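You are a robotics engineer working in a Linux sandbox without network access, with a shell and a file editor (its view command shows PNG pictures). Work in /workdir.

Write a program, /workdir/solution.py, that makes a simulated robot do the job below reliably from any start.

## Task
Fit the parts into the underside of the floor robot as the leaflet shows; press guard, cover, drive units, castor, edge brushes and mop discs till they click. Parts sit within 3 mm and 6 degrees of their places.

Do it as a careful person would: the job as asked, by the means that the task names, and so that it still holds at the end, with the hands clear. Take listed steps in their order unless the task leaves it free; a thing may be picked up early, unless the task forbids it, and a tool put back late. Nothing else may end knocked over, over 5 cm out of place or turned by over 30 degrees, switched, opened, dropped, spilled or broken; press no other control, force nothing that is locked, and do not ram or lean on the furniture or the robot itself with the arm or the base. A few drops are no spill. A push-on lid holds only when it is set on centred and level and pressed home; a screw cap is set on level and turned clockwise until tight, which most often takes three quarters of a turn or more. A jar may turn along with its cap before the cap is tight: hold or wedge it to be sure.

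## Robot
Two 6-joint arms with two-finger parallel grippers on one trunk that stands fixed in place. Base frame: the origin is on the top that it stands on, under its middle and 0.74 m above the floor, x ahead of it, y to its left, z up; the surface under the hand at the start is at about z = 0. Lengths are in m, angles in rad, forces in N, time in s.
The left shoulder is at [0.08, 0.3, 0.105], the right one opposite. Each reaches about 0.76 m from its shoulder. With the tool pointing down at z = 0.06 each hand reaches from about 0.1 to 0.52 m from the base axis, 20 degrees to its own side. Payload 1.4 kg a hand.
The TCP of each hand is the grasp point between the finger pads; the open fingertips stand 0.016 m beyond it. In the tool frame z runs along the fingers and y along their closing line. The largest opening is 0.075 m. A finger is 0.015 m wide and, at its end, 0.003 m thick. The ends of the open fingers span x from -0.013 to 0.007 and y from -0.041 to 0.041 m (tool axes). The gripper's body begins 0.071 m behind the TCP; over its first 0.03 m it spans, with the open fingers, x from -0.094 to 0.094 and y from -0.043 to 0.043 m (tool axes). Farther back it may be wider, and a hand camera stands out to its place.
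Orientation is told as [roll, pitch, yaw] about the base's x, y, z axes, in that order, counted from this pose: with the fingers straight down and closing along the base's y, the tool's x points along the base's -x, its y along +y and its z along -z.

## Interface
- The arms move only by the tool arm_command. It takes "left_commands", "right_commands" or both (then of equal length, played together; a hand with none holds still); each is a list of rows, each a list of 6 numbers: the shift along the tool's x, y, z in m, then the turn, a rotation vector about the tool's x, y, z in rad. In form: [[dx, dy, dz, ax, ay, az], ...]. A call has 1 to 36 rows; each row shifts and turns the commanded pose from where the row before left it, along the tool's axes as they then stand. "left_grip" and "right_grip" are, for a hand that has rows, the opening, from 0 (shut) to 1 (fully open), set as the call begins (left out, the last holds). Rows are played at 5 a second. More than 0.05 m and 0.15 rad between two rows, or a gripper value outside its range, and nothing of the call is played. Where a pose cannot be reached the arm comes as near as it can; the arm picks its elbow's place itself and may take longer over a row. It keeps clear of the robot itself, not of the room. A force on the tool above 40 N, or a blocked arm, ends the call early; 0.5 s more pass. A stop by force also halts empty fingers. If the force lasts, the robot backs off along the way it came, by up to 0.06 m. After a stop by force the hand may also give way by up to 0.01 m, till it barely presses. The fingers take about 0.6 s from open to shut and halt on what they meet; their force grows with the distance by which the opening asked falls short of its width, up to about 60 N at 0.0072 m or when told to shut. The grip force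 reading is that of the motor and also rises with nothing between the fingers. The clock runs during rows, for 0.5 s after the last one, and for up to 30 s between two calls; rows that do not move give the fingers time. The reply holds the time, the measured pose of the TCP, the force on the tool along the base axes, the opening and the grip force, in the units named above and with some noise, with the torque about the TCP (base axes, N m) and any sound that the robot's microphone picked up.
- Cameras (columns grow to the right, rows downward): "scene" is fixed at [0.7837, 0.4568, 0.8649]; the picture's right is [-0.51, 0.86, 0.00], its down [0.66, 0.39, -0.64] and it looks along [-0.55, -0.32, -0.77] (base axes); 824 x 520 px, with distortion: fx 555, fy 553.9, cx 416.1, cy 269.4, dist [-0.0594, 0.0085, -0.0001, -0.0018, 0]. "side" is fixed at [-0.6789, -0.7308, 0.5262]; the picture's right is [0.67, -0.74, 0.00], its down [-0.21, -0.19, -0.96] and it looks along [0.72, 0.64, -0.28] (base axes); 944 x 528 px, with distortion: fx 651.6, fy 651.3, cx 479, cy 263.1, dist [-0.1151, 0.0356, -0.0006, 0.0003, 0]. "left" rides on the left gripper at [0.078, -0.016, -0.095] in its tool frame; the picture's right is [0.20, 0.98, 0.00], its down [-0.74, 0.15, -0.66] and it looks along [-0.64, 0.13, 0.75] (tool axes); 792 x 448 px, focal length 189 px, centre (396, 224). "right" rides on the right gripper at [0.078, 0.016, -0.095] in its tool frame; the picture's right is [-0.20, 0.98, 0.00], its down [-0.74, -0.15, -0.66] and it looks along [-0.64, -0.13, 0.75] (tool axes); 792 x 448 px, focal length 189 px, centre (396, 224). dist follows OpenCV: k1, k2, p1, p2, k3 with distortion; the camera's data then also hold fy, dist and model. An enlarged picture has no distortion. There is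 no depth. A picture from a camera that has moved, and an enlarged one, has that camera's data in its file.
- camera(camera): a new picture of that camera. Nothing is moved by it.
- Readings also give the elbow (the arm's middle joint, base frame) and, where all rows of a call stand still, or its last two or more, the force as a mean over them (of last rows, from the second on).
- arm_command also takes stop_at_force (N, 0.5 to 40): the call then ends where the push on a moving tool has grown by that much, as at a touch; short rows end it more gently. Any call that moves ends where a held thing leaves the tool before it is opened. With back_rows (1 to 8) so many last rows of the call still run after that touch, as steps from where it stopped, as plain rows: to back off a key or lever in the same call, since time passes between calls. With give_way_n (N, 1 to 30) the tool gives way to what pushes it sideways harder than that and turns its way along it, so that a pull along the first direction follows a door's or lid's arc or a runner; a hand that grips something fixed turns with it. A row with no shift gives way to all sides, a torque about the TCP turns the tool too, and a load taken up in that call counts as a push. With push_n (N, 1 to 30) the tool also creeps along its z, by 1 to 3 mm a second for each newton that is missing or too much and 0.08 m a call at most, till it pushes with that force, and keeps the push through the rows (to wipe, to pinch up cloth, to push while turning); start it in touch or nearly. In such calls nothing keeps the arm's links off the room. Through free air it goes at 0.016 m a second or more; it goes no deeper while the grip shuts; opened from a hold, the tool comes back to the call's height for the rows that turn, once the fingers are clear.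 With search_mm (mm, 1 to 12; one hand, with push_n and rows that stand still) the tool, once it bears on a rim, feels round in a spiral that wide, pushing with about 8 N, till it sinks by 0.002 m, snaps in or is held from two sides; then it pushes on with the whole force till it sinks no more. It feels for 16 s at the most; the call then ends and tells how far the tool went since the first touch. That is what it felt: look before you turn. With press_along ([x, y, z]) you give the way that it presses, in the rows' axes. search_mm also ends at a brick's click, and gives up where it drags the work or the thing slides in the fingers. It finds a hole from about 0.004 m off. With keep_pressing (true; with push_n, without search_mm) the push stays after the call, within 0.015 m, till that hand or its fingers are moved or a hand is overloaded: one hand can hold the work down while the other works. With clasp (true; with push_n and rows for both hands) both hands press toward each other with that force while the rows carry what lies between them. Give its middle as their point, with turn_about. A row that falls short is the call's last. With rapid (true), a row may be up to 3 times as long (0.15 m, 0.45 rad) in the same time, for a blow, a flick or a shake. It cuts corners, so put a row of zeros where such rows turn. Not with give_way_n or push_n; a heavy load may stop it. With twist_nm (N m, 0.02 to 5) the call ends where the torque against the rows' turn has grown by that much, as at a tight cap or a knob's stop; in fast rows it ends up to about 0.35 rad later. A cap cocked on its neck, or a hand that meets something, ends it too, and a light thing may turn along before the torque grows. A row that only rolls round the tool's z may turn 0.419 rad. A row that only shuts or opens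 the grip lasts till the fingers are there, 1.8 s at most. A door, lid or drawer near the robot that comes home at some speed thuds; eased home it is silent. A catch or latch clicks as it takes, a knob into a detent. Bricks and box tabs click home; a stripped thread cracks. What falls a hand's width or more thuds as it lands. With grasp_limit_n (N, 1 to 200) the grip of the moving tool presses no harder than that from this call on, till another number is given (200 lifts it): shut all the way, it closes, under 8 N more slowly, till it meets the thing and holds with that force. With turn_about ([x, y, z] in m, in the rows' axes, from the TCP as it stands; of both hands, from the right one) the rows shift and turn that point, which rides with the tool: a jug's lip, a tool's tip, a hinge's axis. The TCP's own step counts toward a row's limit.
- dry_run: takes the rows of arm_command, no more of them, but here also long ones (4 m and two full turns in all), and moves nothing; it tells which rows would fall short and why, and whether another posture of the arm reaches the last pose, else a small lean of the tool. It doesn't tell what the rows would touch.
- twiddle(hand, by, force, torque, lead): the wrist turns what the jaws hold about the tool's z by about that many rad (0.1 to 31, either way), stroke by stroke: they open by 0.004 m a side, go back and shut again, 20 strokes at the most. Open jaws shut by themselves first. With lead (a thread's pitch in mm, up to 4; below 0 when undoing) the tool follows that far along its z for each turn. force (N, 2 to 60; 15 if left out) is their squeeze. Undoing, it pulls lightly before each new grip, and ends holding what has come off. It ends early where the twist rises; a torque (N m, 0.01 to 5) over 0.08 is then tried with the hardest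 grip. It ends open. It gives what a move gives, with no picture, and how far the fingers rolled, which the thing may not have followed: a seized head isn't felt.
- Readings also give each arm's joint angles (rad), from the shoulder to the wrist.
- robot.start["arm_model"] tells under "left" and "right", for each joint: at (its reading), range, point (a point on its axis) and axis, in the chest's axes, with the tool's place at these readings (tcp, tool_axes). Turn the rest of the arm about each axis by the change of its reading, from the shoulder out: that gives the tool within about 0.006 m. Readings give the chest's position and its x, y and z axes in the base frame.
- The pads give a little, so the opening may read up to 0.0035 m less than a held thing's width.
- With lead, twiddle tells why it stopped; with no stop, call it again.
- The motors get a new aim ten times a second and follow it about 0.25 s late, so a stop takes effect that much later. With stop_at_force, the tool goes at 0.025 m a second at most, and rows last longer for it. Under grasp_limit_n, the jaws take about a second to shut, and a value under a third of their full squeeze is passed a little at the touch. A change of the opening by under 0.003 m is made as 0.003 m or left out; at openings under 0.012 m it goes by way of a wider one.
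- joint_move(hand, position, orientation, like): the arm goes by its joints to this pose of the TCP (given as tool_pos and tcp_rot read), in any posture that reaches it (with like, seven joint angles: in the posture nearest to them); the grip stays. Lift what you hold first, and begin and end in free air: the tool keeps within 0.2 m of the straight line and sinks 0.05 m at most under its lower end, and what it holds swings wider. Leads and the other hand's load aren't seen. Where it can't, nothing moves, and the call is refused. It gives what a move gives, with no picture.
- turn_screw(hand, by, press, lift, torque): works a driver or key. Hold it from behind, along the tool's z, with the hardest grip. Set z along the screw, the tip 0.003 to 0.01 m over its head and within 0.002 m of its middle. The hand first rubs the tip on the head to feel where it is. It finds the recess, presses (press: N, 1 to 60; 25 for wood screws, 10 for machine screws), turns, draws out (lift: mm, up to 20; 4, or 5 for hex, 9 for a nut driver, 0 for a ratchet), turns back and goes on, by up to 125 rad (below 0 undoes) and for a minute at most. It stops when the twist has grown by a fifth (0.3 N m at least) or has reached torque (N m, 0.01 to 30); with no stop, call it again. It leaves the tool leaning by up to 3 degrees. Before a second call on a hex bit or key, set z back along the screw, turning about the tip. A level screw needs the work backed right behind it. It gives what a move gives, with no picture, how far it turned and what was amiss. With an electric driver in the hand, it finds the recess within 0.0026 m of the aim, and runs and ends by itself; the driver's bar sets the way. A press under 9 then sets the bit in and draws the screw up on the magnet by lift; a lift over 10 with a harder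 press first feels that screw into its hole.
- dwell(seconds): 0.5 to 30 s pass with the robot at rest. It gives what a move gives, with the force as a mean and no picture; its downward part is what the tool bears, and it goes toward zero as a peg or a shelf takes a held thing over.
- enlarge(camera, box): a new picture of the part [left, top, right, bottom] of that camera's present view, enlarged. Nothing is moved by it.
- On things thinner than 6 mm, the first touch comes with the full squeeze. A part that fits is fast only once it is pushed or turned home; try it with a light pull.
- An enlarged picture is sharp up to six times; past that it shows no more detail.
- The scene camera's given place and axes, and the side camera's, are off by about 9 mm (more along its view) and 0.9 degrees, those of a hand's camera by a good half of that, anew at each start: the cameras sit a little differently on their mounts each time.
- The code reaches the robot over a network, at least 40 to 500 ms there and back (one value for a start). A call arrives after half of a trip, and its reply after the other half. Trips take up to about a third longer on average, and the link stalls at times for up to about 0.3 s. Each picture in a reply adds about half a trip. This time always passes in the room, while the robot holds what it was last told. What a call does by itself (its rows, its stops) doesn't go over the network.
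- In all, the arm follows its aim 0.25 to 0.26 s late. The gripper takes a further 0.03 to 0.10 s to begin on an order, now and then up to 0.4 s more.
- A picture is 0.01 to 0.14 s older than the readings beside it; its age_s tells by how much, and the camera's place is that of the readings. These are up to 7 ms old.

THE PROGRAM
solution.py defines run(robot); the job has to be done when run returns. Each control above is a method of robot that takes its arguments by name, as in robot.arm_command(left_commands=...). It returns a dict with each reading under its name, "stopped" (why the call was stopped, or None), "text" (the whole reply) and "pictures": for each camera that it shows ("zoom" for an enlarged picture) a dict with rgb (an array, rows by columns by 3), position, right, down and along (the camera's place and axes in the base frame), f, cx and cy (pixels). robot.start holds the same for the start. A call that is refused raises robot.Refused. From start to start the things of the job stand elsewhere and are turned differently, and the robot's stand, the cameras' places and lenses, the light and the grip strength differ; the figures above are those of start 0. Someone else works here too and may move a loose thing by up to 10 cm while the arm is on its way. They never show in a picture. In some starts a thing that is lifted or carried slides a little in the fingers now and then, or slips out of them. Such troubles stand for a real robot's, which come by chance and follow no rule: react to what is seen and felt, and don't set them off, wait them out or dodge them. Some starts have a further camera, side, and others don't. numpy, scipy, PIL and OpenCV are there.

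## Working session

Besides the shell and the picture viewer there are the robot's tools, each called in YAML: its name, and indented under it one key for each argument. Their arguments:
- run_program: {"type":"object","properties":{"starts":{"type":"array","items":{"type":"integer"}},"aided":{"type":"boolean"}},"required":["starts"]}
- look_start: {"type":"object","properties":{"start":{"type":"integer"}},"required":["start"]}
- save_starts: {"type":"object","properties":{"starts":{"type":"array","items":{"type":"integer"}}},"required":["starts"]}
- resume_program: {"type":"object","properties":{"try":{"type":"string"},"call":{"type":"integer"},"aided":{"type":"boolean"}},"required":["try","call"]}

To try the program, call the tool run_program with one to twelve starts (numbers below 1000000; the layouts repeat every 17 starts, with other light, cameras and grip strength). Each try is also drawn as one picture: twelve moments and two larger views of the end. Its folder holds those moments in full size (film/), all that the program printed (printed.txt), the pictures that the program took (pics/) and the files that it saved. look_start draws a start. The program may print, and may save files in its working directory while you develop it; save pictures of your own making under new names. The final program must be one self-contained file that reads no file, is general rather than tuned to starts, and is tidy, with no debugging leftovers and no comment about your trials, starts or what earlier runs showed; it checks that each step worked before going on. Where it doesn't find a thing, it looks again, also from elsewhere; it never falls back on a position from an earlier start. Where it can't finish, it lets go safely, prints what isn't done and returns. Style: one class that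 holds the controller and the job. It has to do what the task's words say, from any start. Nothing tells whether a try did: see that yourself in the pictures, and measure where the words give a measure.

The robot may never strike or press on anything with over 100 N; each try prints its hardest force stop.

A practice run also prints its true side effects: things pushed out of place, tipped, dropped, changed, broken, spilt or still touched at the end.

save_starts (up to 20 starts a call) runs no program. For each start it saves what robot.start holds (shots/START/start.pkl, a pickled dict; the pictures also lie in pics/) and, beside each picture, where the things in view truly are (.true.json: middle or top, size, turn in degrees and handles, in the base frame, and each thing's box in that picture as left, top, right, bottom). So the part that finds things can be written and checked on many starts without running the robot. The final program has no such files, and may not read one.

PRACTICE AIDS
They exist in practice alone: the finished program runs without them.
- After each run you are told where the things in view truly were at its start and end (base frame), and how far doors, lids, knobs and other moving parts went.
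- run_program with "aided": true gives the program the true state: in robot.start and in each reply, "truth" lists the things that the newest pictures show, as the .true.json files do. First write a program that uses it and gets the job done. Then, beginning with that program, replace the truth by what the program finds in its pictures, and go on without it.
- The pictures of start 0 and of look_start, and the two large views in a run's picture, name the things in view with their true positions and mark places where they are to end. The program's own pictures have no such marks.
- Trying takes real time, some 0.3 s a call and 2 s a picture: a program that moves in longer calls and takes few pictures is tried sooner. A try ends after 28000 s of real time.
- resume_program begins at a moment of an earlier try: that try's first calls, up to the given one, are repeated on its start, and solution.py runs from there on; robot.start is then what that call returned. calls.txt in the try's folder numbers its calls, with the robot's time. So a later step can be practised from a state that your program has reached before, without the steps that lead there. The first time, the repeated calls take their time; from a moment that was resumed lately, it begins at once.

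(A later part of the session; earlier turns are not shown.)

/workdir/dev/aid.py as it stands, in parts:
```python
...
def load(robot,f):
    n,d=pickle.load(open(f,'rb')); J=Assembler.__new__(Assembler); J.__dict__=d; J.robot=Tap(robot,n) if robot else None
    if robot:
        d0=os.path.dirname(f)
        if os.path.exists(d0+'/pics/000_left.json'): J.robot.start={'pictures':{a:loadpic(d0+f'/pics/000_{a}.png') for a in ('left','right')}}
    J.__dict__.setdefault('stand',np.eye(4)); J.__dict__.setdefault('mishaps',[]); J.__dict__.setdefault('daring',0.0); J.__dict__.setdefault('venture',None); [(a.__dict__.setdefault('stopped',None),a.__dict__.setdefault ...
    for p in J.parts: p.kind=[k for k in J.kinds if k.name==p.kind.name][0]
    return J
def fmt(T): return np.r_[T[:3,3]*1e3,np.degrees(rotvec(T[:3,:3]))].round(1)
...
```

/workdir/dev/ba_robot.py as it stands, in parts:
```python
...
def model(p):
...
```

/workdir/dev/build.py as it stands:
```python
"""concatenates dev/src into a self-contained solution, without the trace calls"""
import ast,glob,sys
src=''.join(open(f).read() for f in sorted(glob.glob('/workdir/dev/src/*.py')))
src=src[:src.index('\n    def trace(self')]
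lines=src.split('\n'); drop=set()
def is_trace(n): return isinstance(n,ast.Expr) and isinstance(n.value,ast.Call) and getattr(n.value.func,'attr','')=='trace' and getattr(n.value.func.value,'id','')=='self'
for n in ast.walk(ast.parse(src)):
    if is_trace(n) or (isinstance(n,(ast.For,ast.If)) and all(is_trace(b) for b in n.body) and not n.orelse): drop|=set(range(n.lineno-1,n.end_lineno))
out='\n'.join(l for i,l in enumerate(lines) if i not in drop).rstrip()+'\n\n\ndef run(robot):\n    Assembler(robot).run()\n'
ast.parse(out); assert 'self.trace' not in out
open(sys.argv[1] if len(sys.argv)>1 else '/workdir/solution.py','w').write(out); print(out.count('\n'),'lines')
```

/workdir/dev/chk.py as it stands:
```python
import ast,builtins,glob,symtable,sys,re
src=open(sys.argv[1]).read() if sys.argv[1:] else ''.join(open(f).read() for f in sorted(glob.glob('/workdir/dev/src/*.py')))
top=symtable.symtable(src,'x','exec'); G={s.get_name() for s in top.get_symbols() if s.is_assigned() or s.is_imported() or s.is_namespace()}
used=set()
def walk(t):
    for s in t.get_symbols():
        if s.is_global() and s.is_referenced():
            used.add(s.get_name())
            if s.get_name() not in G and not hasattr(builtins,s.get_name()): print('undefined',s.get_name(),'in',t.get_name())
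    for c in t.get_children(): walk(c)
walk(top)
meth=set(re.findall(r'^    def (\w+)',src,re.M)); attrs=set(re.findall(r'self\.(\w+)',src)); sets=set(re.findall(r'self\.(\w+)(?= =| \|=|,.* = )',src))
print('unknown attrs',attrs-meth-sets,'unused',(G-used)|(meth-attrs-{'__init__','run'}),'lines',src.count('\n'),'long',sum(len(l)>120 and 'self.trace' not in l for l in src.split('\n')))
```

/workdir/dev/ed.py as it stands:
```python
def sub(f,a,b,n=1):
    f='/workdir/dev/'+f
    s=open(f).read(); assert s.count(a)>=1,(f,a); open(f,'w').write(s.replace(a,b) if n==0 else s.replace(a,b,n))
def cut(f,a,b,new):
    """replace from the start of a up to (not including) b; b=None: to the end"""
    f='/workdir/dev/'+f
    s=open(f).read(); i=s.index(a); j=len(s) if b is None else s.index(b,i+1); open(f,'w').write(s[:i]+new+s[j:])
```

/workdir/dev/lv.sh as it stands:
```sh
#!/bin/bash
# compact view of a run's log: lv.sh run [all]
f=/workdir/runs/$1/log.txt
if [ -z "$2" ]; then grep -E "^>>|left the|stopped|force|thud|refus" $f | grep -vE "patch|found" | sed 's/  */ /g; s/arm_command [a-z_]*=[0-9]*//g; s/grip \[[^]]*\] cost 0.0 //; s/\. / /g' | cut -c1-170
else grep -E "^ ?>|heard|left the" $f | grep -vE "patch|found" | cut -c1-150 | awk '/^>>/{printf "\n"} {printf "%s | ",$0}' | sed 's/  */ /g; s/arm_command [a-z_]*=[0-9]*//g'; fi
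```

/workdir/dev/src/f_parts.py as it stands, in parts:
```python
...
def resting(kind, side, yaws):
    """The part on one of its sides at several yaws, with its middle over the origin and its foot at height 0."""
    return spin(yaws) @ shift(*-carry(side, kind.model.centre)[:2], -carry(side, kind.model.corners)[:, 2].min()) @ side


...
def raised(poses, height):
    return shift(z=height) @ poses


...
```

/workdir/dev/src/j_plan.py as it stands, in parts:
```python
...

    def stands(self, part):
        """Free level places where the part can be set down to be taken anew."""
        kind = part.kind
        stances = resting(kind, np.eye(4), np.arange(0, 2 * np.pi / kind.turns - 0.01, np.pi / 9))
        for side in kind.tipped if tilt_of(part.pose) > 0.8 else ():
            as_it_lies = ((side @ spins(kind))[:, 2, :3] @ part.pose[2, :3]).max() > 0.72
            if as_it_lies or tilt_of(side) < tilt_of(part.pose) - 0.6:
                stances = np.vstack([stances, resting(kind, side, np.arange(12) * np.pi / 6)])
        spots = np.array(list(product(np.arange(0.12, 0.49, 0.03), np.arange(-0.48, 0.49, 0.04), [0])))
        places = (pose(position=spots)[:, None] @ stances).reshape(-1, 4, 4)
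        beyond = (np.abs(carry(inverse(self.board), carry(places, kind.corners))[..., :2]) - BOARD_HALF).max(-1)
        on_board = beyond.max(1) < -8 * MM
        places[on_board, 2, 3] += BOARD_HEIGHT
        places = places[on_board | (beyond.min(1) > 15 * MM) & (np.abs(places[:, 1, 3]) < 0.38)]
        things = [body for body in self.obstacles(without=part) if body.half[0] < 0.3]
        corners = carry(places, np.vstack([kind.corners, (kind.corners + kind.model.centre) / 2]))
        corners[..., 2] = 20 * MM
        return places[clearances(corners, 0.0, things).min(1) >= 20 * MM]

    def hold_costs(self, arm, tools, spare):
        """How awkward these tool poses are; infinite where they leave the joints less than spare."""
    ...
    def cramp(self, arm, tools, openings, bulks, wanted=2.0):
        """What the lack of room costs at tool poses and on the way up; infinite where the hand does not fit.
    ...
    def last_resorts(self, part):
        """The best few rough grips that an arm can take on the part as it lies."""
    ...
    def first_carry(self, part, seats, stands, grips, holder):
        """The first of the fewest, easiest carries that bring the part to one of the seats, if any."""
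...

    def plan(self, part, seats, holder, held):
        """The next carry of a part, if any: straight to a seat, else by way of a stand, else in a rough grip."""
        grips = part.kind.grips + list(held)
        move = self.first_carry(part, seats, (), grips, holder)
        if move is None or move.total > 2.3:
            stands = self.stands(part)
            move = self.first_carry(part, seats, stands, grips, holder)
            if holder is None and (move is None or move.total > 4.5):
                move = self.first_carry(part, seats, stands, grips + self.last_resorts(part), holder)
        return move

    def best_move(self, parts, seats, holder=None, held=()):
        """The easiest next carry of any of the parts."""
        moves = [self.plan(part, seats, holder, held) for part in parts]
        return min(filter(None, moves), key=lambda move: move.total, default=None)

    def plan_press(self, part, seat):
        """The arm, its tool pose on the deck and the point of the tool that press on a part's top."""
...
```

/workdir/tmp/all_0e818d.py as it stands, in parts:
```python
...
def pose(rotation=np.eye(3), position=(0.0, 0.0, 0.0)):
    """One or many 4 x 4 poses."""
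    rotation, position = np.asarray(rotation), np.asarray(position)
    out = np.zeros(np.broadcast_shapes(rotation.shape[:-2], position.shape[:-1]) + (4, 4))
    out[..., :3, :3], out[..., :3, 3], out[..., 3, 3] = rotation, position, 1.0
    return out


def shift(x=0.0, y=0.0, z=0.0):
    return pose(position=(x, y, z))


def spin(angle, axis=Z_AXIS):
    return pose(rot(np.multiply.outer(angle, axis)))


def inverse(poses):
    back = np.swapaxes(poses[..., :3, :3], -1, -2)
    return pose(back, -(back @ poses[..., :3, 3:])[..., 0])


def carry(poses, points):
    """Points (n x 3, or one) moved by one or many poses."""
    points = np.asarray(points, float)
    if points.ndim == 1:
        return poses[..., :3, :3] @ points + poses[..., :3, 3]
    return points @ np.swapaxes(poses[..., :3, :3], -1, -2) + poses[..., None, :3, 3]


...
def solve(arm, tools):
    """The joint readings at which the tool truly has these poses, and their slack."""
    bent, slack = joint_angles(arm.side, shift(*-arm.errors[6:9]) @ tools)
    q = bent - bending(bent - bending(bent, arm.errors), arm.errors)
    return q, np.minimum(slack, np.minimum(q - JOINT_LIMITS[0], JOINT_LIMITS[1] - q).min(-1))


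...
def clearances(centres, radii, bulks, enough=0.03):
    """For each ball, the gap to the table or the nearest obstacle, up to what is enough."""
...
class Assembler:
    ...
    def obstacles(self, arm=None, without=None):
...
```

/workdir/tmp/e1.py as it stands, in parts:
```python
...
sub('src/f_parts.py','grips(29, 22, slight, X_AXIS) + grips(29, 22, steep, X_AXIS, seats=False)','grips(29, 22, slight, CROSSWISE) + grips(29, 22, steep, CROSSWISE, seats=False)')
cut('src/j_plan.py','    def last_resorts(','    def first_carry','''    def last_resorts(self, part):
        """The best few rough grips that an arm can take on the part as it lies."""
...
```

```bash
cd /workdir/dev; cat > t4.py <<'E'
from plantest import *
R='/workdir/runs/045_start341'
cs=sorted(int(os.path.basename(f)[1:-4]) for f in glob.glob(R+'/c*.pkl')); print(cs[:6])
J=load(None,f'{R}/c{cs[2]}.pkl'); k=J.kinds[0]; p=J.parts[0]
print('deck',fmt(J.deck),'board',fmt(J.board),'stand',fmt(J.stand)); 
for q in J.parts: print(q.kind.name,None if q.pose is None else fmt(q.pose))
seat=k.seats[0]; G=[g for g in k.grips if g.seats]; tools=raised(J.deck@seat,k.release)@np.array([g.pose for g in G])
for a in J.arms:
    c=J.hold_costs(a,tools,0.03); print(a.name,'seat',c.round(2),np.minimum(*(solve(a,raised(tools,h))[1] for h in (0,HOVER))).round(2)); ok=np.isfinite(c)
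    if ok.any(): print('  cramp',J.cramp(a,tools[ok],(.031,.037),J.obstacles(without=p)).round(2))
    t=p.pose@np.array([g.pose for g in k.grips]); c=J.hold_costs(a,t,0.03); print('  pick',np.flatnonzero(np.isfinite(c)),c[np.isfinite(c)].round(2))
S=J.stands(p); print(len(S),np.unique(S[:,:2,3].round(2),axis=0).tolist())
E
python t4.py; for s in 333 334 336 337 338 339 340 343 344 345 346; do echo -n "$s snaps $(grep -c snap ../runs/045_start$s/log.txt) "; grep -E "^>> [0-9]+ .* cost 1\.[04] " ../runs/045_start$s/log.txt | cut -c1-150; echo; done
```

```text
[133, 212, 219, 230, 236, 246]
deck [ 328.3 -167.2   74.     0.     0.     7.8] board [ 317.8 -160.9    0.    -0.    -0.   -92.1] stand [ -6.9 -13.8   0.    0.    0.   -4. ]
brush roller None
roller guard [367.9 108.6   6.3  -1.5  -0.4  86.8]
battery [ 289.6   57.    40.4 -130.3 -121.1    2.2]
battery cover [167.7  65.5  15.7 -15.5 -15.4  14.3]
drive unit [ 500.5 -547.4   14.4  -93.     9.1  143.1]
drive unit [ 409.3 -352.    13.2   -0.3    0.7   87.3]
castor [ 273.8 -438.5   25.1   81.4   45.1   45.2]
dust box [ 320.2 -355.9   11.4   -1.     1.8  178.9]
filter [ 435.8 -425.6   12.4    1.2   -2.6  152.6]
edge brush [295.5 192.5   7.4   2.1   3.7   2.6]
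edge brush [179.4 218.7   9.9  -0.8  -0.3   0. ]
mop disc [ 204.3 -491.1   12.     0.2   -0.2    0. ]
mop disc [ 119.9 -459.    -1.8    5.     3.8   -0.8]
left seat [inf inf inf inf inf inf inf inf inf inf inf inf inf inf] [-0.29 -0.32 -0.35 -0.27 -0.24 -0.38 -0.41 -0.23 -0.2  -0.44 -0.48 -0.05 -0.17 -0.53]
333 snaps 9 
334 snaps 9 
336 snaps 9 
337 snaps 9 
338 snaps 9 
339 snaps 9 
340 snaps 9 
343 snaps 9 
344 snaps 9 
345 snaps 9 
346 snaps 9 >> 517 drive unit left grip [-2.  0.  1. -8. -8. 90.] cost 1.4 total 4.8 from [240.  40.  12.] tilt 0 to seat
Traceback (most recent call last):
  File "/workdir/dev/t4.py", line 11, in <module>
    t=p.pose@np.array([g.pose for g in k.grips]); c=J.hold_costs(a,t,0.03); print('  pick',np.flatnonzero(np.isfinite(c)),c[np.isfinite(c)].round(2))
      ~~~~~~^~~~~~~~~~~~~~~~~~~~~~~~~~~~~~~~~~~~
ValueError: matmul: Input operand 0 does not have enough dimensions (has 0, gufunc core with signature (n?,k),(k,m?)->(n?,m?) requires 1)
```

```bash
cd /workdir/dev; sed -i 's/^print(.deck.,/p.pose=p.last\nprint("deck",/' t4.py; python t4.py | grep -vE "^(edge|mop|filter|dust|castor|drive)"
```

```text
[133, 212, 219, 230, 236, 246]
deck [ 328.3 -167.2   74.     0.     0.     7.8] board [ 317.8 -160.9    0.    -0.    -0.   -92.1] stand [ -6.9 -13.8   0.    0.    0.   -4. ]
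brush roller [ 499.4  156.8    9.7  -10.     1.6 -110.8]
roller guard [367.9 108.6   6.3  -1.5  -0.4  86.8]
battery [ 289.6   57.    40.4 -130.3 -121.1    2.2]
battery cover [167.7  65.5  15.7 -15.5 -15.4  14.3]
left seat [inf inf inf inf inf inf inf inf inf inf inf inf inf inf] [-0.29 -0.32 -0.35 -0.27 -0.24 -0.38 -0.41 -0.23 -0.2  -0.44 -0.48 -0.05 -0.17 -0.53]
  pick [14 15 16 17 18 19 20 23] [1.08 1.08 1.05 1.21 1.21 1.05 1.14 1.14]
right seat [ inf  inf  inf  inf 0.06  inf  inf  inf 0.15  inf  inf  inf 0.33  inf] [ 0.01 -0.72 -0.21 -0.68  0.21 -0.76 -0.45 -0.65  0.37 -0.8  -0.82 -0.64  0.43 -0.84]
  cramp [0. 0. 0.]
  pick [] []
376 [[0.15, 0.36], [0.18, 0.36], [0.21, -0.36], [0.21, 0.32], [0.21, 0.36], [0.24, 0.32], [0.24, 0.36], [0.27, 0.32], [0.27, 0.36], [0.3, 0.28], [0.3, 0.32], [0.3, 0.36], [0.33, 0.28], [0.33, 0.32], [0.33, 0.36], [0.36, 0.28], [0.36, 0.32], [0.36, 0.36], [0.39, 0.28], [0.39, 0.32], [0.39, 0.36], [0.42, 0.28], [0.42, 0.32], [0.42, 0.36], [0.45, 0.04], [0.45, 0.08], [0.45, 0.12], [0.45, 0.28], [0.45, 0.32], [0.45, 0.36], [0.48, 0.28], [0.48, 0.32], [0.48, 0.36]]
```

```bash
cd /workdir/dev; cat > t4.py <<'E'
from plantest import *
R='/workdir/runs/045_start341'
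J=load(None,f'{R}/c219.pkl'); k=J.kinds[0]; p=J.parts[0]; p.pose=p.last
def stands(self,part,margin,dx,dy,edge):
        kind = part.kind
        stances = resting(kind, np.eye(4), np.arange(0, 2 * np.pi / kind.turns - 0.01, np.pi / 9))
        spots = np.array(list(product(np.arange(0.12, 0.49, dx), np.arange(-0.48, 0.49, dy), [0])))
        places = (pose(position=spots)[:, None] @ stances).reshape(-1, 4, 4)
        beyond = (np.abs(carry(inverse(self.board), carry(places, kind.corners))[..., :2]) - BOARD_HALF).max(-1)
        on_board = beyond.max(1) < -edge
        places[on_board, 2, 3] += BOARD_HEIGHT
        places = places[on_board | (beyond.min(1) > 2*edge) & (np.abs(places[:, 1, 3]) < 0.38)]
        things = [body for body in self.obstacles(without=part) if body.half[0] < 0.3]
        corners = carry(places, np.vstack([kind.corners, (kind.corners + kind.model.centre) / 2]))
        corners[..., 2] = 20 * MM
        return places[clearances(corners, 0.0, things).min(1) >= margin]
for margin,dx,dy,edge in ((.02,.03,.04,.008),(.02,.015,.02,.008),(.008,.03,.04,.003),(.008,.015,.02,.003)):
    S=stands(J,p,margin,dx,dy,edge); t0=time.time(); mid=S[np.abs(S[:,1,3])<.2]
    m=J.first_carry(p,k.seats,S,k.grips+J.last_resorts(p),None)
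    print(margin,dx,len(S),len(mid),np.unique(mid[:,:2,3].round(2),axis=0).tolist()[:40],m and (m.total,m.arm.name,fmt(m.stand)),round(time.time()-t0))
E
python t4.py; dev=1; ./lv.sh 043_start324 | head -8
```

```text
0.02 0.03 366 6 [[0.45, 0.04], [0.45, 0.08], [0.45, 0.12]] None 7
0.02 0.015 1164 16 [[0.44, 0.06], [0.44, 0.08], [0.45, 0.04], [0.45, 0.06], [0.45, 0.08], [0.45, 0.1], [0.45, 0.12], [0.45, 0.14]] None 9
0.008 0.03 516 42 [[0.12, -0.16], [0.12, -0.12], [0.12, -0.08], [0.12, -0.04], [0.24, 0.04], [0.24, 0.08], [0.39, -0.0], [0.42, 0.04], [0.42, 0.08], [0.45, 0.04], [0.45, 0.08], [0.45, 0.12]] (np.float64(6.630563591860269), 'left', array([120., -80.,   0.,   0.,   0.,  80.])) 7
0.008 0.015 1702 118 [[0.12, -0.2], [0.12, -0.18], [0.12, -0.16], [0.12, -0.14], [0.12, -0.12], [0.12, -0.1], [0.12, -0.08], [0.12, -0.06], [0.12, -0.04], [0.23, 0.02], [0.23, 0.04], [0.23, 0.06], [0.23, 0.1], [0.24, 0.04], [0.24, 0.06], [0.24, 0.08], [0.26, -0.02], [0.26, 0.12], [0.39, 0.0], [0.41, 0.0], [0.42, 0.04], [0.42, 0.06], [0.42, 0.08], [0.44, 0.02], [0.44, 0.04], [0.44, 0.06], [0.44, 0.08], [0.44, 0.1], [0.44, 0.12], [0.44, 0.14], [0.45, 0.02], [0.45, 0.04], [0.45, 0.06], [0.45, 0.08], [0.45, 0.1], [0.45, 0.12], [0.45, 0.14]] (np.float64(6.630563591860268), 'left', array([120., -80.,   0.,   0.,   0.,  80.])) 6
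>> 148 brush roller left grip [ 0 -1 1 5 0 0.] cost 2.1 total 6.5 from [517 195 7.] tilt 7 to [120 -40 0.] tilt 0
>> 172 set down at 2.3
>> 174 brush roller right total 1.2 from [120 -40 0.] tilt 0 to seat
>> 212 roller guard left total 2.2 from [388 151 12.] tilt 0 to seat
>> 249 battery right total 1.6 from [310 104 12.] tilt 0 to seat
>> 281 battery cover left total 2.4 from [185 110 8.] tilt 10 to [120 120 0.] tilt 0
>> 298 set down at 0.8
>> 300 battery cover right total 1.4 from [120 120 0.] tilt 0 to seat
```

```bash
cd /workdir/dev; cat > e.py <<'E'
from ed import *
f='src/j_plan.py'
sub(f,'''    def stands(self, part):
        """Free level places where the part can be set down to be taken anew."""
''','''    def stands(self, part, margin=20 * MM, offset=np.eye(4)):
        """Level places on a grid, a margin away from other things, where the part can be set down to be taken anew."""
''')
sub(f,'''        places = (pose(position=spots)[:, None] @ stances).reshape(-1, 4, 4)
''','''        places = (self.stand @ pose(position=spots)[:, None] @ offset @ stances).reshape(-1, 4, 4)
''')
sub(f,'''beyond.max(1) < -8 * MM''','''beyond.max(1) < -0.4 * margin''')
sub(f,'''(beyond.min(1) > 15 * MM)''','''(beyond.min(1) > 0.75 * margin)''')
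sub(f,'''        corners[..., 2] = 20 * MM
        return places[clearances(corners, 0.0, things).min(1) >= 20 * MM]''','''        corners[..., 2] = margin
        return places[clearances(corners, 0.0, things).min(1) >= margin]''')
cut(f,'    def plan(self, part','    def best_move','''    def plan(self, part, seats, holder, held):
        """The next carry of a part, if any: to a seat, else to a stand, else in a rough grip, else to a tight spot."""
        grips = part.kind.grips + list(held)
        move = self.first_carry(part, seats, (), grips, holder)
        if move is None or move.total > 2.3:
            stands = self.stands(part)
            move = self.first_carry(part, seats, stands, grips, holder)
            if holder is None and (move is None or move.total > 4.5):
                grips += self.last_resorts(part)
                move = self.first_carry(part, seats, stands, grips, holder)
            if move is None:
                x, y, yaw = self.random.uniform([-0.03, -0.02, 0], [0, 0.02, np.pi / 9])
                tight = self.stands(part, 9 * MM, shift(x, y) @ spin(yaw))
                move = self.first_carry(part, seats, np.vstack([stands, tight]), grips, holder)
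        return move

''')
E
python e.py; cat > t4.py <<'E'
from plantest import *
R='/workdir/runs/045_start341'
J=load(None,f'{R}/c219.pkl'); k=J.kinds[0]; p=J.parts[0]; p.pose=p.last
t0=time.time(); m=J.best_move([p],k.seats); print(m and (m.total,m.arm.name,fmt(m.stand)),round(time.time()-t0))
J.stand=np.eye(4)
for i in range(5):
    t0=time.time(); m=J.best_move([p],k.seats); print(m and (m.total,m.arm.name,fmt(m.stand)),round(time.time()-t0))
E
python t4.py; cd ..; python dev/chk.py
```

```text
(np.float64(6.640040888196803), 'left', array([ 107.2, -102. ,    0. ,    0. ,    0. ,   76. ])) 7
(np.float64(6.630464909958504), 'left', array([123.2, -87.4,   0. ,   0. ,   0. ,  91.4])) 7
(np.float64(6.644333481695963), 'left', array([ 106.3, -106.1,    0. ,    0. ,    0. ,   73.3])) 6
(np.float64(6.629163496540258), 'left', array([123.1, -78. ,   0. ,   0. ,   0. ,  86. ])) 6
(np.float64(6.6486502622050105), 'left', array([ 104.8, -111.9,    0. ,    0. ,    0. ,   74.5])) 6
(np.float64(6.618517126417554), 'left', array([125.6, -49.3,   0. ,   0. ,   0. ,  87.1])) 6
unknown attrs set() unused {'Assembler', 'misfit', 'section'} lines 2069 long 0
```

```bash
cd /workdir && ls dev dev/src && wc -l dev/src/* && cat solution.py | head -50
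```

```text
dev:
__pycache__
aid.py
ba_finger.py
ba_joint.py
ba_parts.py
ba_robot.py
ba_robot2.py
boardtest.py
build.py
chk.py
drops.py
e.py
ed.py
fitfix.py
kin.py
kinerr.py
lay.py
lib.py
lv.sh
mont.py
paints.py
plantest.py
qstat.py
regress.py
resid.py
routes.py
scan.py
seated.py
sides.py
slips.py
slips2.py
src
stat1.py
stat2.py
stat3.py
stat4.py
stub_full.py
stub_stress.py
stub_turn.py
surv.py
synth.py
t.py
t2.py
t3.py
t4.py
t_label.py
t_roll.py
t_roll2.py
t_roll3.py
truth.py
vis0.py

dev/src:
a_geom.py
b_shapes.py
c_models.py
d_vision.py
e_arm.py
f_parts.py
g_control.py
h_look.py
i_search.py
j_plan.py
k_job.py
    92 dev/src/a_geom.py
   144 dev/src/b_shapes.py
   103 dev/src/c_models.py
   249 dev/src/d_vision.py
   199 dev/src/e_arm.py
   178 dev/src/f_parts.py
   278 dev/src/g_control.py
   164 dev/src/h_look.py
   146 dev/src/i_search.py
   159 dev/src/j_plan.py
   357 dev/src/k_job.py
  2069 total
import sys; sys.path.insert(0,'/workdir/dev')
from aid import *
TURNS={}
def turn_deck(J,by):
    """dev only: turns the floor robot by its roller bay, to practise on layouts that no start has"""
    target=yaw_of(J.deck)+by; home=J.deck[:3,3].copy()
    for _ in range(5):
        rest=(target-yaw_of(J.deck)+np.pi)%(2*np.pi)-np.pi; J.trace('turning',round(np.degrees(rest)),fmt(J.deck))
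        if abs(rest)<0.1: break
        stroke=np.clip(rest,-1.0,1.0); play=np.sign(rest)*0.3; best=None
        for arm,s in product(J.arms,(1,-1)):
            T=lambda a,h,s=s: J.deck@shift(y=-.002)@spin(a)@shift(z=h)@spin(s*np.pi/2)@pose(TOOL_DOWN)
            sl=min(solve(arm,T(a,h))[1] for a in np.linspace(0,stroke+play,4) for h in (.007,.04))
            if best is None or sl>best[0]: best=sl,arm,T
        _,arm,T=best; J.take_over(arm); J.travel(arm,solve(arm,T(0,.04))[0],FULL_OPENING)
        J.reach(arm,T(0,.02)); J.reach(arm,T(0,.006),tries=2)
        J.glide(arm,shift(*np.clip(home-J.deck[:3,3],-.008,.008))@T(stroke+play,.006),step=4*MM); now=true_tool(arm,arm.q)
        J.glide(arm,spin(0)@now@spin(np.sign(rest)*0.15)); J.lift(arm,.04)
        J.view_from_elsewhere(arm,carry(J.deck,circle(.11,sides=12)),.25,[])
        v=J.look(arm,carry(J.deck,circle(.18))); f=J.search_deck(arm,v,J.deck[:3,3]+np.mgrid[-4:5,-4:5,0:1].reshape(3,-1).T*.01)
        J.trace('robot',v,J.deck_model,f,J.deck)
        if f.quality>.45: J.move_deck(f.pose)
        else: J.find_floor_robot()
class Turned(Assembler):
    def prepare(s):
        super().prepare(); n=int(os.getcwd().split('start')[-1]); rng=np.random.default_rng(n)
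        y=s.deck[1,3]; base=(rng.uniform(62,92) if y>0 else rng.uniform(88,118)) if n%3 else rng.uniform(150,165) if y>0 else rng.uniform(195,210)
        by=base if n%2 or not n%3 else base-180
        turn_deck(s,np.radians((by+180)%360-180)); s.trace('checkpoint'); print('turned to',fmt(s.deck)[[0,1,5]])
def run(robot):
    t0=time.time(); J=Turned(Tap(robot)); J.run(); print('real',round(time.time()-t0))
```

```bash
cd /workdir && python dev/build.py && python dev/chk.py solution.py; wc solution.py; cd dev && time timeout 500 python plantest.py 0 1 2 3 4 5 2>&1 | tail -30
```

```text
2052 lines
unknown attrs set() unused {'section', 'run', 'misfit'} lines 2052 long 0
  2052  13335 110237 solution.py
0 1 1 1 1 4 2 1 1 2 2 21 s [0.13 0.17 0.19]
  rough 1 brush roller left w 33 [  0.   -0.1   1.   15.6 -15.6 177.8] 2.2 tooltilt 7 to [120. -80.   0.   0.   0.  80.]
1 2 1 1 1 4 3 1 1 3 2 26 s [0.13 0.15 0.2 ]
2 1 1 1 1 4 3 1 1 2 2 24 s [0.08 0.19 0.2 ]
3 2 1 1 1 3 3 1 1 2 2 9 s [0.13 0.17 0.19]
  rough 4 battery cover left w 46 [ 23.9   0.    1.    5.6 -21.8  25.4] 6.0 tooltilt 22 to [270. 320.  12.   0.   0. 120.]
4 1 1 1 2 4 2 1 1 2 3 24 s [0.11 0.11 0.15]
5 1 1 1 1 4 3 1 1 2 2 16 s [0.23 0.27 0.29]
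real	2m2.624s
user	2m0.652s
sys	0m1.883s
```

```bash
cd /workdir && sed -n 1,330p solution.py
```

```text
"""Fits thirteen parts into the underside of a floor robot, in the order of its leaflet.

Everything is located by fitting edge models to enlarged pictures of the hand cameras. Each arm
first learns its own errors from views of the floor robot; each pick and each insertion is then
steered by close views of the part and its place. Parts that lie on their side or within reach
of the wrong arm are set down on a free spot and taken anew.
"""
from contextlib import suppress
from itertools import product
from types import SimpleNamespace as Record

import cv2
import numpy as np
from scipy.optimize import least_squares
from scipy.sparse.csgraph import dijkstra
from scipy.spatial.transform import Rotation

MM = 0.001
X_AXIS, Y_AXIS, Z_AXIS = np.eye(3)
TOOL_DOWN = np.diag([-1.0, 1.0, -1.0])


# ---------------------------------------------------------------- poses

def norm(v):
    return np.sqrt(np.sum(np.square(v), axis=-1))


def unit(v):
    return v / (norm(v)[..., None] + 1e-12)


def cross(a, b):
    a, b = np.asarray(a), np.asarray(b)
    return a[..., [1, 2, 0]] * b[..., [2, 0, 1]] - a[..., [2, 0, 1]] * b[..., [1, 2, 0]]


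def rot(vector):
    """Rotation matrices of one or many rotation vectors."""
    return Rotation.from_rotvec(np.reshape(vector, (-1, 3))).as_matrix().reshape(np.shape(vector) + (3,))


def rotvec(matrix):
    return Rotation.from_matrix(matrix).as_rotvec()


def pose(rotation=np.eye(3), position=(0.0, 0.0, 0.0)):
    """One or many 4 x 4 poses."""
    rotation, position = np.asarray(rotation), np.asarray(position)
    out = np.zeros(np.broadcast_shapes(rotation.shape[:-2], position.shape[:-1]) + (4, 4))
    out[..., :3, :3], out[..., :3, 3], out[..., 3, 3] = rotation, position, 1.0
    return out


def shift(x=0.0, y=0.0, z=0.0):
    return pose(position=(x, y, z))


def spin(angle, axis=Z_AXIS):
    return pose(rot(np.multiply.outer(angle, axis)))


def inverse(poses):
    back = np.swapaxes(poses[..., :3, :3], -1, -2)
    return pose(back, -(back @ poses[..., :3, 3:])[..., 0])


def carry(poses, points):
    """Points (n x 3, or one) moved by one or many poses."""
    points = np.asarray(points, float)
    if points.ndim == 1:
        return poses[..., :3, :3] @ points + poses[..., :3, 3]
    return points @ np.swapaxes(poses[..., :3, :3], -1, -2) + poses[..., None, :3, 3]


def nudge(poses, step, pivot=np.zeros(3)):
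    """Poses shifted by step[:3] and turned by step[3:], along outer axes, about an own point."""
    step = np.asarray(step, float)
    turned = rot(step[..., 3:]) @ poses[..., :3, :3]
    return pose(turned, carry(poses, pivot) + step[..., :3] - turned @ pivot)


def gap(start, end, pivot=np.zeros(3)):
    """The step that nudges start into end."""
    turn = rotvec(end[..., :3, :3] @ np.swapaxes(start[..., :3, :3], -1, -2))
    return np.concatenate([carry(end, pivot) - carry(start, pivot), turn], axis=-1)


def framed(rotation, sigmas):
    """Information matrix of six standard deviations that are given along other axes."""
    axes = np.kron(np.eye(2), rotation)
    return axes @ np.diag(np.asarray(sigmas, float) ** -2) @ axes.T


# ---------------------------------------------------------------- shapes (built in mm, kept in m)

NONE, ORANGE, NAVY, SKY, GREY, SLATE, BLACK, WHITE, GREEN, CLEAR, PRINT, COAL = range(12)


def spread(starts, ends, spacing):
    """Evenly spaced points on segments, and the segment of each."""
    counts = np.maximum(1, np.round(norm(ends - starts) / spacing)).astype(int)
    which = np.repeat(np.arange(len(counts)), counts)
    share = np.concatenate([(np.arange(n) + 0.7) / (n + 0.4) for n in counts])
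    return starts[which] + share[:, None] * (ends - starts)[which], which


def wire(corners, facing=Z_AXIS, step=0, closed=True, spacing=3.0):
    """Edges drawn on a surface. step: 1 if the inside is darker, -1 if it is lighter."""
    corners = np.asarray(corners, float)
    starts, ends = (corners, np.roll(corners, -1, 0)) if closed else (corners[:-1], corners[1:])
    points, which = spread(starts, ends, spacing)
    count = len(points)
    return dict(points=points * MM, tangents=unit(ends - starts)[which],
                normals=np.tile(facing, (count, 2, 1)), paints=np.full((count, 2), NONE),
                crease=np.ones(count, bool), bevel=np.zeros(count), step=np.full(count, step))


def patch(points, paint, facing=Z_AXIS):
    """Surface points of a known colour."""
    points = np.asarray(points, float).reshape(-1, 3)
    return dict(skin=points * MM, skin_normals=np.broadcast_to(facing, points.shape),
                skin_paints=np.full(len(points), paint))


def solid(rings, paints, bevel=0.0, spacing=3.0, edges=True, opaque=True):
    """A convex body over rings of corners. paints: of its bottom, each band and its top."""
    rings = np.asarray(rings, float)
    levels, sides = rings.shape[:2]
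    paints = np.broadcast_to(paints, levels + 1)
    ahead = np.roll(rings, -1, 1)
    bands = unit(cross(ahead[1:] - rings[:-1], rings[1:] - ahead[:-1]))
    up = unit(cross(rings[0], ahead[0]).sum(0))
    faces = np.concatenate([np.tile(-up, (1, sides, 1)), bands, np.tile(up, (1, sides, 1))])
    colours = np.repeat(paints[:, None], sides, 1)
    starts = np.concatenate([rings, rings[:-1]]).reshape(-1, 3)
    ends = np.concatenate([ahead, rings[1:]]).reshape(-1, 3)
    normals = np.stack([np.concatenate([faces[1:], np.roll(bands, 1, 1)]),
                        np.concatenate([faces[:-1], bands])], 2).reshape(-1, 2, 3)
    pairs = np.stack([np.concatenate([colours[1:], colours[1:-1]]),
                      np.concatenate([colours[:-1], colours[1:-1]])], 2).reshape(-1, 2)
    crease = (np.sum(normals[:, 0] * normals[:, 1], 1) < 0.85) | (pairs[:, 0] != pairs[:, 1])
    points, which = spread(starts, ends, spacing)
    planes = np.concatenate([[-up], bands.reshape(-1, 3), [up]])
    through = np.concatenate([rings[:1, 0], rings[:-1].reshape(-1, 3), rings[-1:, 0]])
    piece = dict(corners=rings.reshape(-1, 3) * MM)
    if opaque:
        piece["hull"] = planes, np.sum(planes * through, 1) * MM, piece["corners"]
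    if edges:
        piece.update(points=(points - bevel * normals[which].sum(1)) * MM,
                     tangents=unit(ends - starts)[which], normals=normals[which],
                     paints=pairs[which], crease=crease[which],
                     bevel=np.full(len(which), bevel * MM), step=np.zeros(len(which), int))
    hubs = np.repeat(rings.mean(1)[:, None], sides, 1)
    lower, upper = np.concatenate([hubs[:1], rings]), np.concatenate([rings, hubs[-1:]])
    shares = (0.15, 0.38, 0.62, 0.85) if sides == 4 else (0.3, 0.7)
    skin = np.stack([(1 - a) * strip + a * np.roll(strip, -1, 1)
                     for b in shares for strip in [(1 - b) * lower + b * upper]
                     for a in (shares if sides == 4 else (0.5,))])
    wide = (norm(upper - lower) > 3.0) & (colours != NONE)
    wide &= (np.arange(sides) % max(1, sides // 16) == 0)
    piece.update(skin=skin[:, wide].reshape(-1, 3) * MM,
                 skin_normals=np.tile(faces[wide], (len(skin), 1)),
                 skin_paints=np.tile(colours[wide], len(skin)))
    return piece


def oblong(length, width, z=0.0, x=0.0, y=0.0):
    return np.array([(1, 1, 0), (-1, 1, 0), (-1, -1, 0), (1, -1, 0)]) * [length / 2, width / 2, 0] + [x, y, z]


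def circle(radius, z=0.0, x=0.0, y=0.0, sides=36):
    angles = np.arange(sides) * 2 * np.pi / sides
    return np.stack([x + radius * np.cos(angles), y + radius * np.sin(angles), np.full(sides, z)], 1)


def block(length, width, low, high, paints, x=0.0, y=0.0, **options):
    return solid([oblong(length, width, z, x, y) for z in (low, high)], paints, **options)


def lathe(profile, paints, x=0.0, y=0.0, sides=36, place=np.eye(4), **options):
    """A turned body from (radius, height) pairs; place (in mm) sets its axis."""
    return solid([carry(place, circle(r, z, x, y, sides)) for r, z in profile], paints, **options)


def shape(*pieces):
    """One model out of solids, wires and patches."""
    empty = {**wire(oblong(1, 1)), **patch(np.zeros(3), NONE), "corners": np.zeros((0, 3))}
    model = Record(**{key: np.concatenate([value[:0]] + [p[key] for p in pieces if key in p])
                      for key, value in empty.items()})
    model.hulls = [p["hull"] for p in pieces if "hull" in p]
    owners = np.where(["hull" in p for p in pieces], np.cumsum(["hull" in p for p in pieces]) - 1, -1)
    model.owners = np.repeat(owners, [len(p.get("points", ())) for p in pieces])
    cloud = np.concatenate([model.corners, model.points])
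    model.low, model.high = cloud.min(0), cloud.max(0)
    model.centre = (model.low + model.high) / 2
    model.radius = norm(cloud - model.centre).max()
    return model


def hidden(points, eye, hulls, place=np.eye(4), owners=-1):
    """Which points a viewer at eye cannot see because of convex bodies that stand at place."""
    back = inverse(place)
    points, eye = carry(back, points), carry(back, eye)
    out = np.zeros(len(points), bool)
    sight = unit(eye - points)
    for number, (planes, offsets, corners) in enumerate(hulls):
        middle = corners.mean(0)
        near = norm(cross(middle - points, sight)) < norm(corners - middle).max()
        near = np.flatnonzero(near & (owners != number))
        if len(near):
            room = offsets - 0.25 * MM - points[near] @ planes.T
            rate = sight[near] @ planes.T
            reach = room / np.where(np.abs(rate) < 1e-9, 1e-9, rate)
            enter = np.where(rate <= -1e-9, reach, 0.0).max(1)
            leave = np.where(rate > -1e-9, reach, np.inf).min(1)
            out[near] |= enter < np.minimum(leave, norm(eye - points[near]))
    return out


def outline(model, eye):
    """The model's edge points that show from eye, with the colour on either side."""
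    sight = eye - model.points
    front = np.einsum("nkj,nj->nk", model.normals, sight) > 0
    rim = front[:, 0] ^ front[:, 1]
    index = np.flatnonzero(rim | (model.crease & front[:, 0]))
    rim, bisector = rim[index], unit(model.normals[index].sum(1))
    outward = unit(cross(model.tangents[index], sight[index]))
    outward *= np.sign(np.sum(outward * bisector, 1))[:, None]
    points = model.points[index] + model.bevel[index, None] * np.where(rim[:, None], outward, bisector)
    paints = np.where(front[index], model.paints[index], NONE)
    weight = np.where(~rim & (model.bevel[index] > 0), 0.3, 1.0)
    keep = ~hidden(points, eye, model.hulls, owners=model.owners[index])
    return Record(points=points[keep], tangents=model.tangents[index][keep], paints=paints[keep],
                  weight=weight[keep], step=model.step[index][keep], rim=rim[keep],
                  outward=outward[keep], index=index[keep])


# ---------------------------------------------------------------- the things of the job

ALONG_X, LEANING = spin(np.pi / 2, Y_AXIS), spin(np.radians(66), X_AXIS)
DECK_HEIGHT, BOARD_HEIGHT, BOARD_HALF = 74 * MM, 12 * MM, np.array([0.39, 0.16])
POCKETS = {"battery": [(71.65, 37.7, 0, 68)], "roller": [(148.7, 33.75, 0, -2)],
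           "dust box": [(66.9, 52.95, 0, -80)], "drive unit": [(29.65, 71.6, x, -4) for x in (108, -108)]}


def deck_shape():
    """The floor robot's underside; x runs along the roller bay and y toward the castor."""
    pieces = [wire(oblong(length, width, 0, x, y), step=1)
              for pockets in POCKETS.values() for length, width, x, y in pockets]
    pieces.append(wire(circle(14.78, 0, 0, 116), step=1))
    for side in (1, -1):
        pieces += [wire(circle(2.9, 0.1, side * 127 * np.cos(a), 127 * np.sin(a), 10), step=-1)
                   for a in np.radians([64, 22, -25, -75])]
        pieces += [wire(oblong(12.15, 14.1, 0.1, side * 32, 111), step=-1),
                   lathe([(7.6, 0), (7.6, 9.7)], [NONE, WHITE, WHITE], side * 69, -82, 16),
                   lathe([(5.0, 0), (5.0, 9.4)], NONE, side * 84, 83, 10)]
    return shape(*pieces, lathe([(136.55, -18.8), (136.55, -1.05), (135.85, -0.05)],
                                [WHITE, NONE, NONE, NONE], sides=96, spacing=9),
                 patch([circle(r, sides=24) for r in (45, 90, 115, 130)], SLATE),
                 patch(circle(152, -62, sides=48), GREEN))


def disc_shape():
    return shape(wire(circle(136, sides=72), step=1), patch([circle(r, sides=24) for r in (45, 90, 115, 128)], SLATE))


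def board_shape():
    return shape(wire(oblong(774, 314, 12), spacing=8),
                 patch([oblong(x, y, 12) for x in (400, 560, 750) for y in (60, 180, 295)], GREEN))


def leaflet_shape():
    """The leaning sheet; its foot runs along x and it leans toward y."""
    return shape(solid([carry(LEANING, oblong(420, 290, z, y=145)) for z in (-2, 0)], WHITE, spacing=10))


def roller_shape(vanes=True):
    pieces = [block(12, 32.55, 0, 21.9, GREY, x=x, bevel=1.5, spacing=2.0) for x in (67.9, -67.9)]
    core = [(11.8, -62), (11.8, 62)] if vanes else [(13.5, x) for x in (-62, -31, 0, 31, 62)]
    pieces.append(lathe(core, [NONE] + [ORANGE] * (len(core) - 1) + [NONE], sides=16,
                        place=shift(z=16.2) @ ALONG_X, edges=not vanes))
    for number, half in product(range(-2, 4), (-1, 1)) if vanes else ():
        stations = np.sort(half * np.linspace(0, 59.1, 4))
        angles = np.radians(54.6 + 60 * number - 33.8 * np.abs(stations) / 59.1)
        rings = [carry(shift(z=16.2) @ spin(-a, X_AXIS) @ ALONG_X, oblong(4.3, 3.2, x, x=-13))
                 for x, a in zip(stations, angles)]
        pieces.append(solid(rings, BLACK if number % 2 else WHITE, spacing=10, opaque=False))
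    return shape(*pieces)


def frame_shape(outer, inner, height, paint, bevel, inside=NONE):
    """A body whose top is a rim around an opening."""
    body = block(*outer, 0, height, [NONE, paint, NONE], bevel=bevel)
    rim = wire(oblong(*np.add(outer, inner) / 2, height), spacing=10)["points"] / MM
    middle = [oblong(*np.multiply(inner, share), height - 1) for share in (0.25, 0.5, 0.75)]
    return shape(body, wire(oblong(*inner, height)), patch(rim, paint),
                 *([patch(middle, inside)] if inside else []))


def battery_shape():
    label = np.array(list(product(np.linspace(-26, 26, 16), (-8.5, 8.5), [0])))
    return shape(block(70.4, 36.6, 0, 32, NAVY, bevel=1.0),
                 patch(label + [0, 0, 32], PRINT), patch(label, NAVY, -Z_AXIS))


def drive_shape():
    axle = shift(z=29) @ ALONG_X
    hubs = [piece for side in (1, -1) for piece in (
        wire(carry(axle, circle(15.1, side * 9.1)), side * X_AXIS),
        patch([(side * 9.1, y, 38) for y in (-8, -3, 3, 8)], WHITE, side * X_AXIS),
        patch([(side * 9.1, 19 * np.sin(a), 29 + 19 * np.cos(a)) for a in np.linspace(-1.1, 1.1, 7)],
              BLACK, side * X_AXIS))]
    return shape(block(28.8, 70.7, 0, 33.8, GREY, bevel=1.3), *hubs,
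                 lathe([(23.5, -9), (23.5, 9)], [NONE, BLACK, NONE], place=axle, edges=False))


def castor_shape():
    return shape(lathe([(13.05, 0), (14.45, 1.4), (14.45, 33.3), (13.45, 34.3)], BLACK),
                 lathe([(11.6, 34.3), (10.9, 39.45), (8.5, 43.5), (4.7, 45.8), (0.5, 46.5)], WHITE))


def brush_shape():
    return shape(lathe([(12.1, 0), (12.1, 20.1), (10.05, 22.1)], ORANGE, spacing=2.0))


def mop_shape():
    return shape(lathe([(28.1, 0.5), (28.6, 11.9), (28.6, 17.9), (25.6, 20.9)], [WHITE, WHITE, SKY, SKY, SKY]))
```

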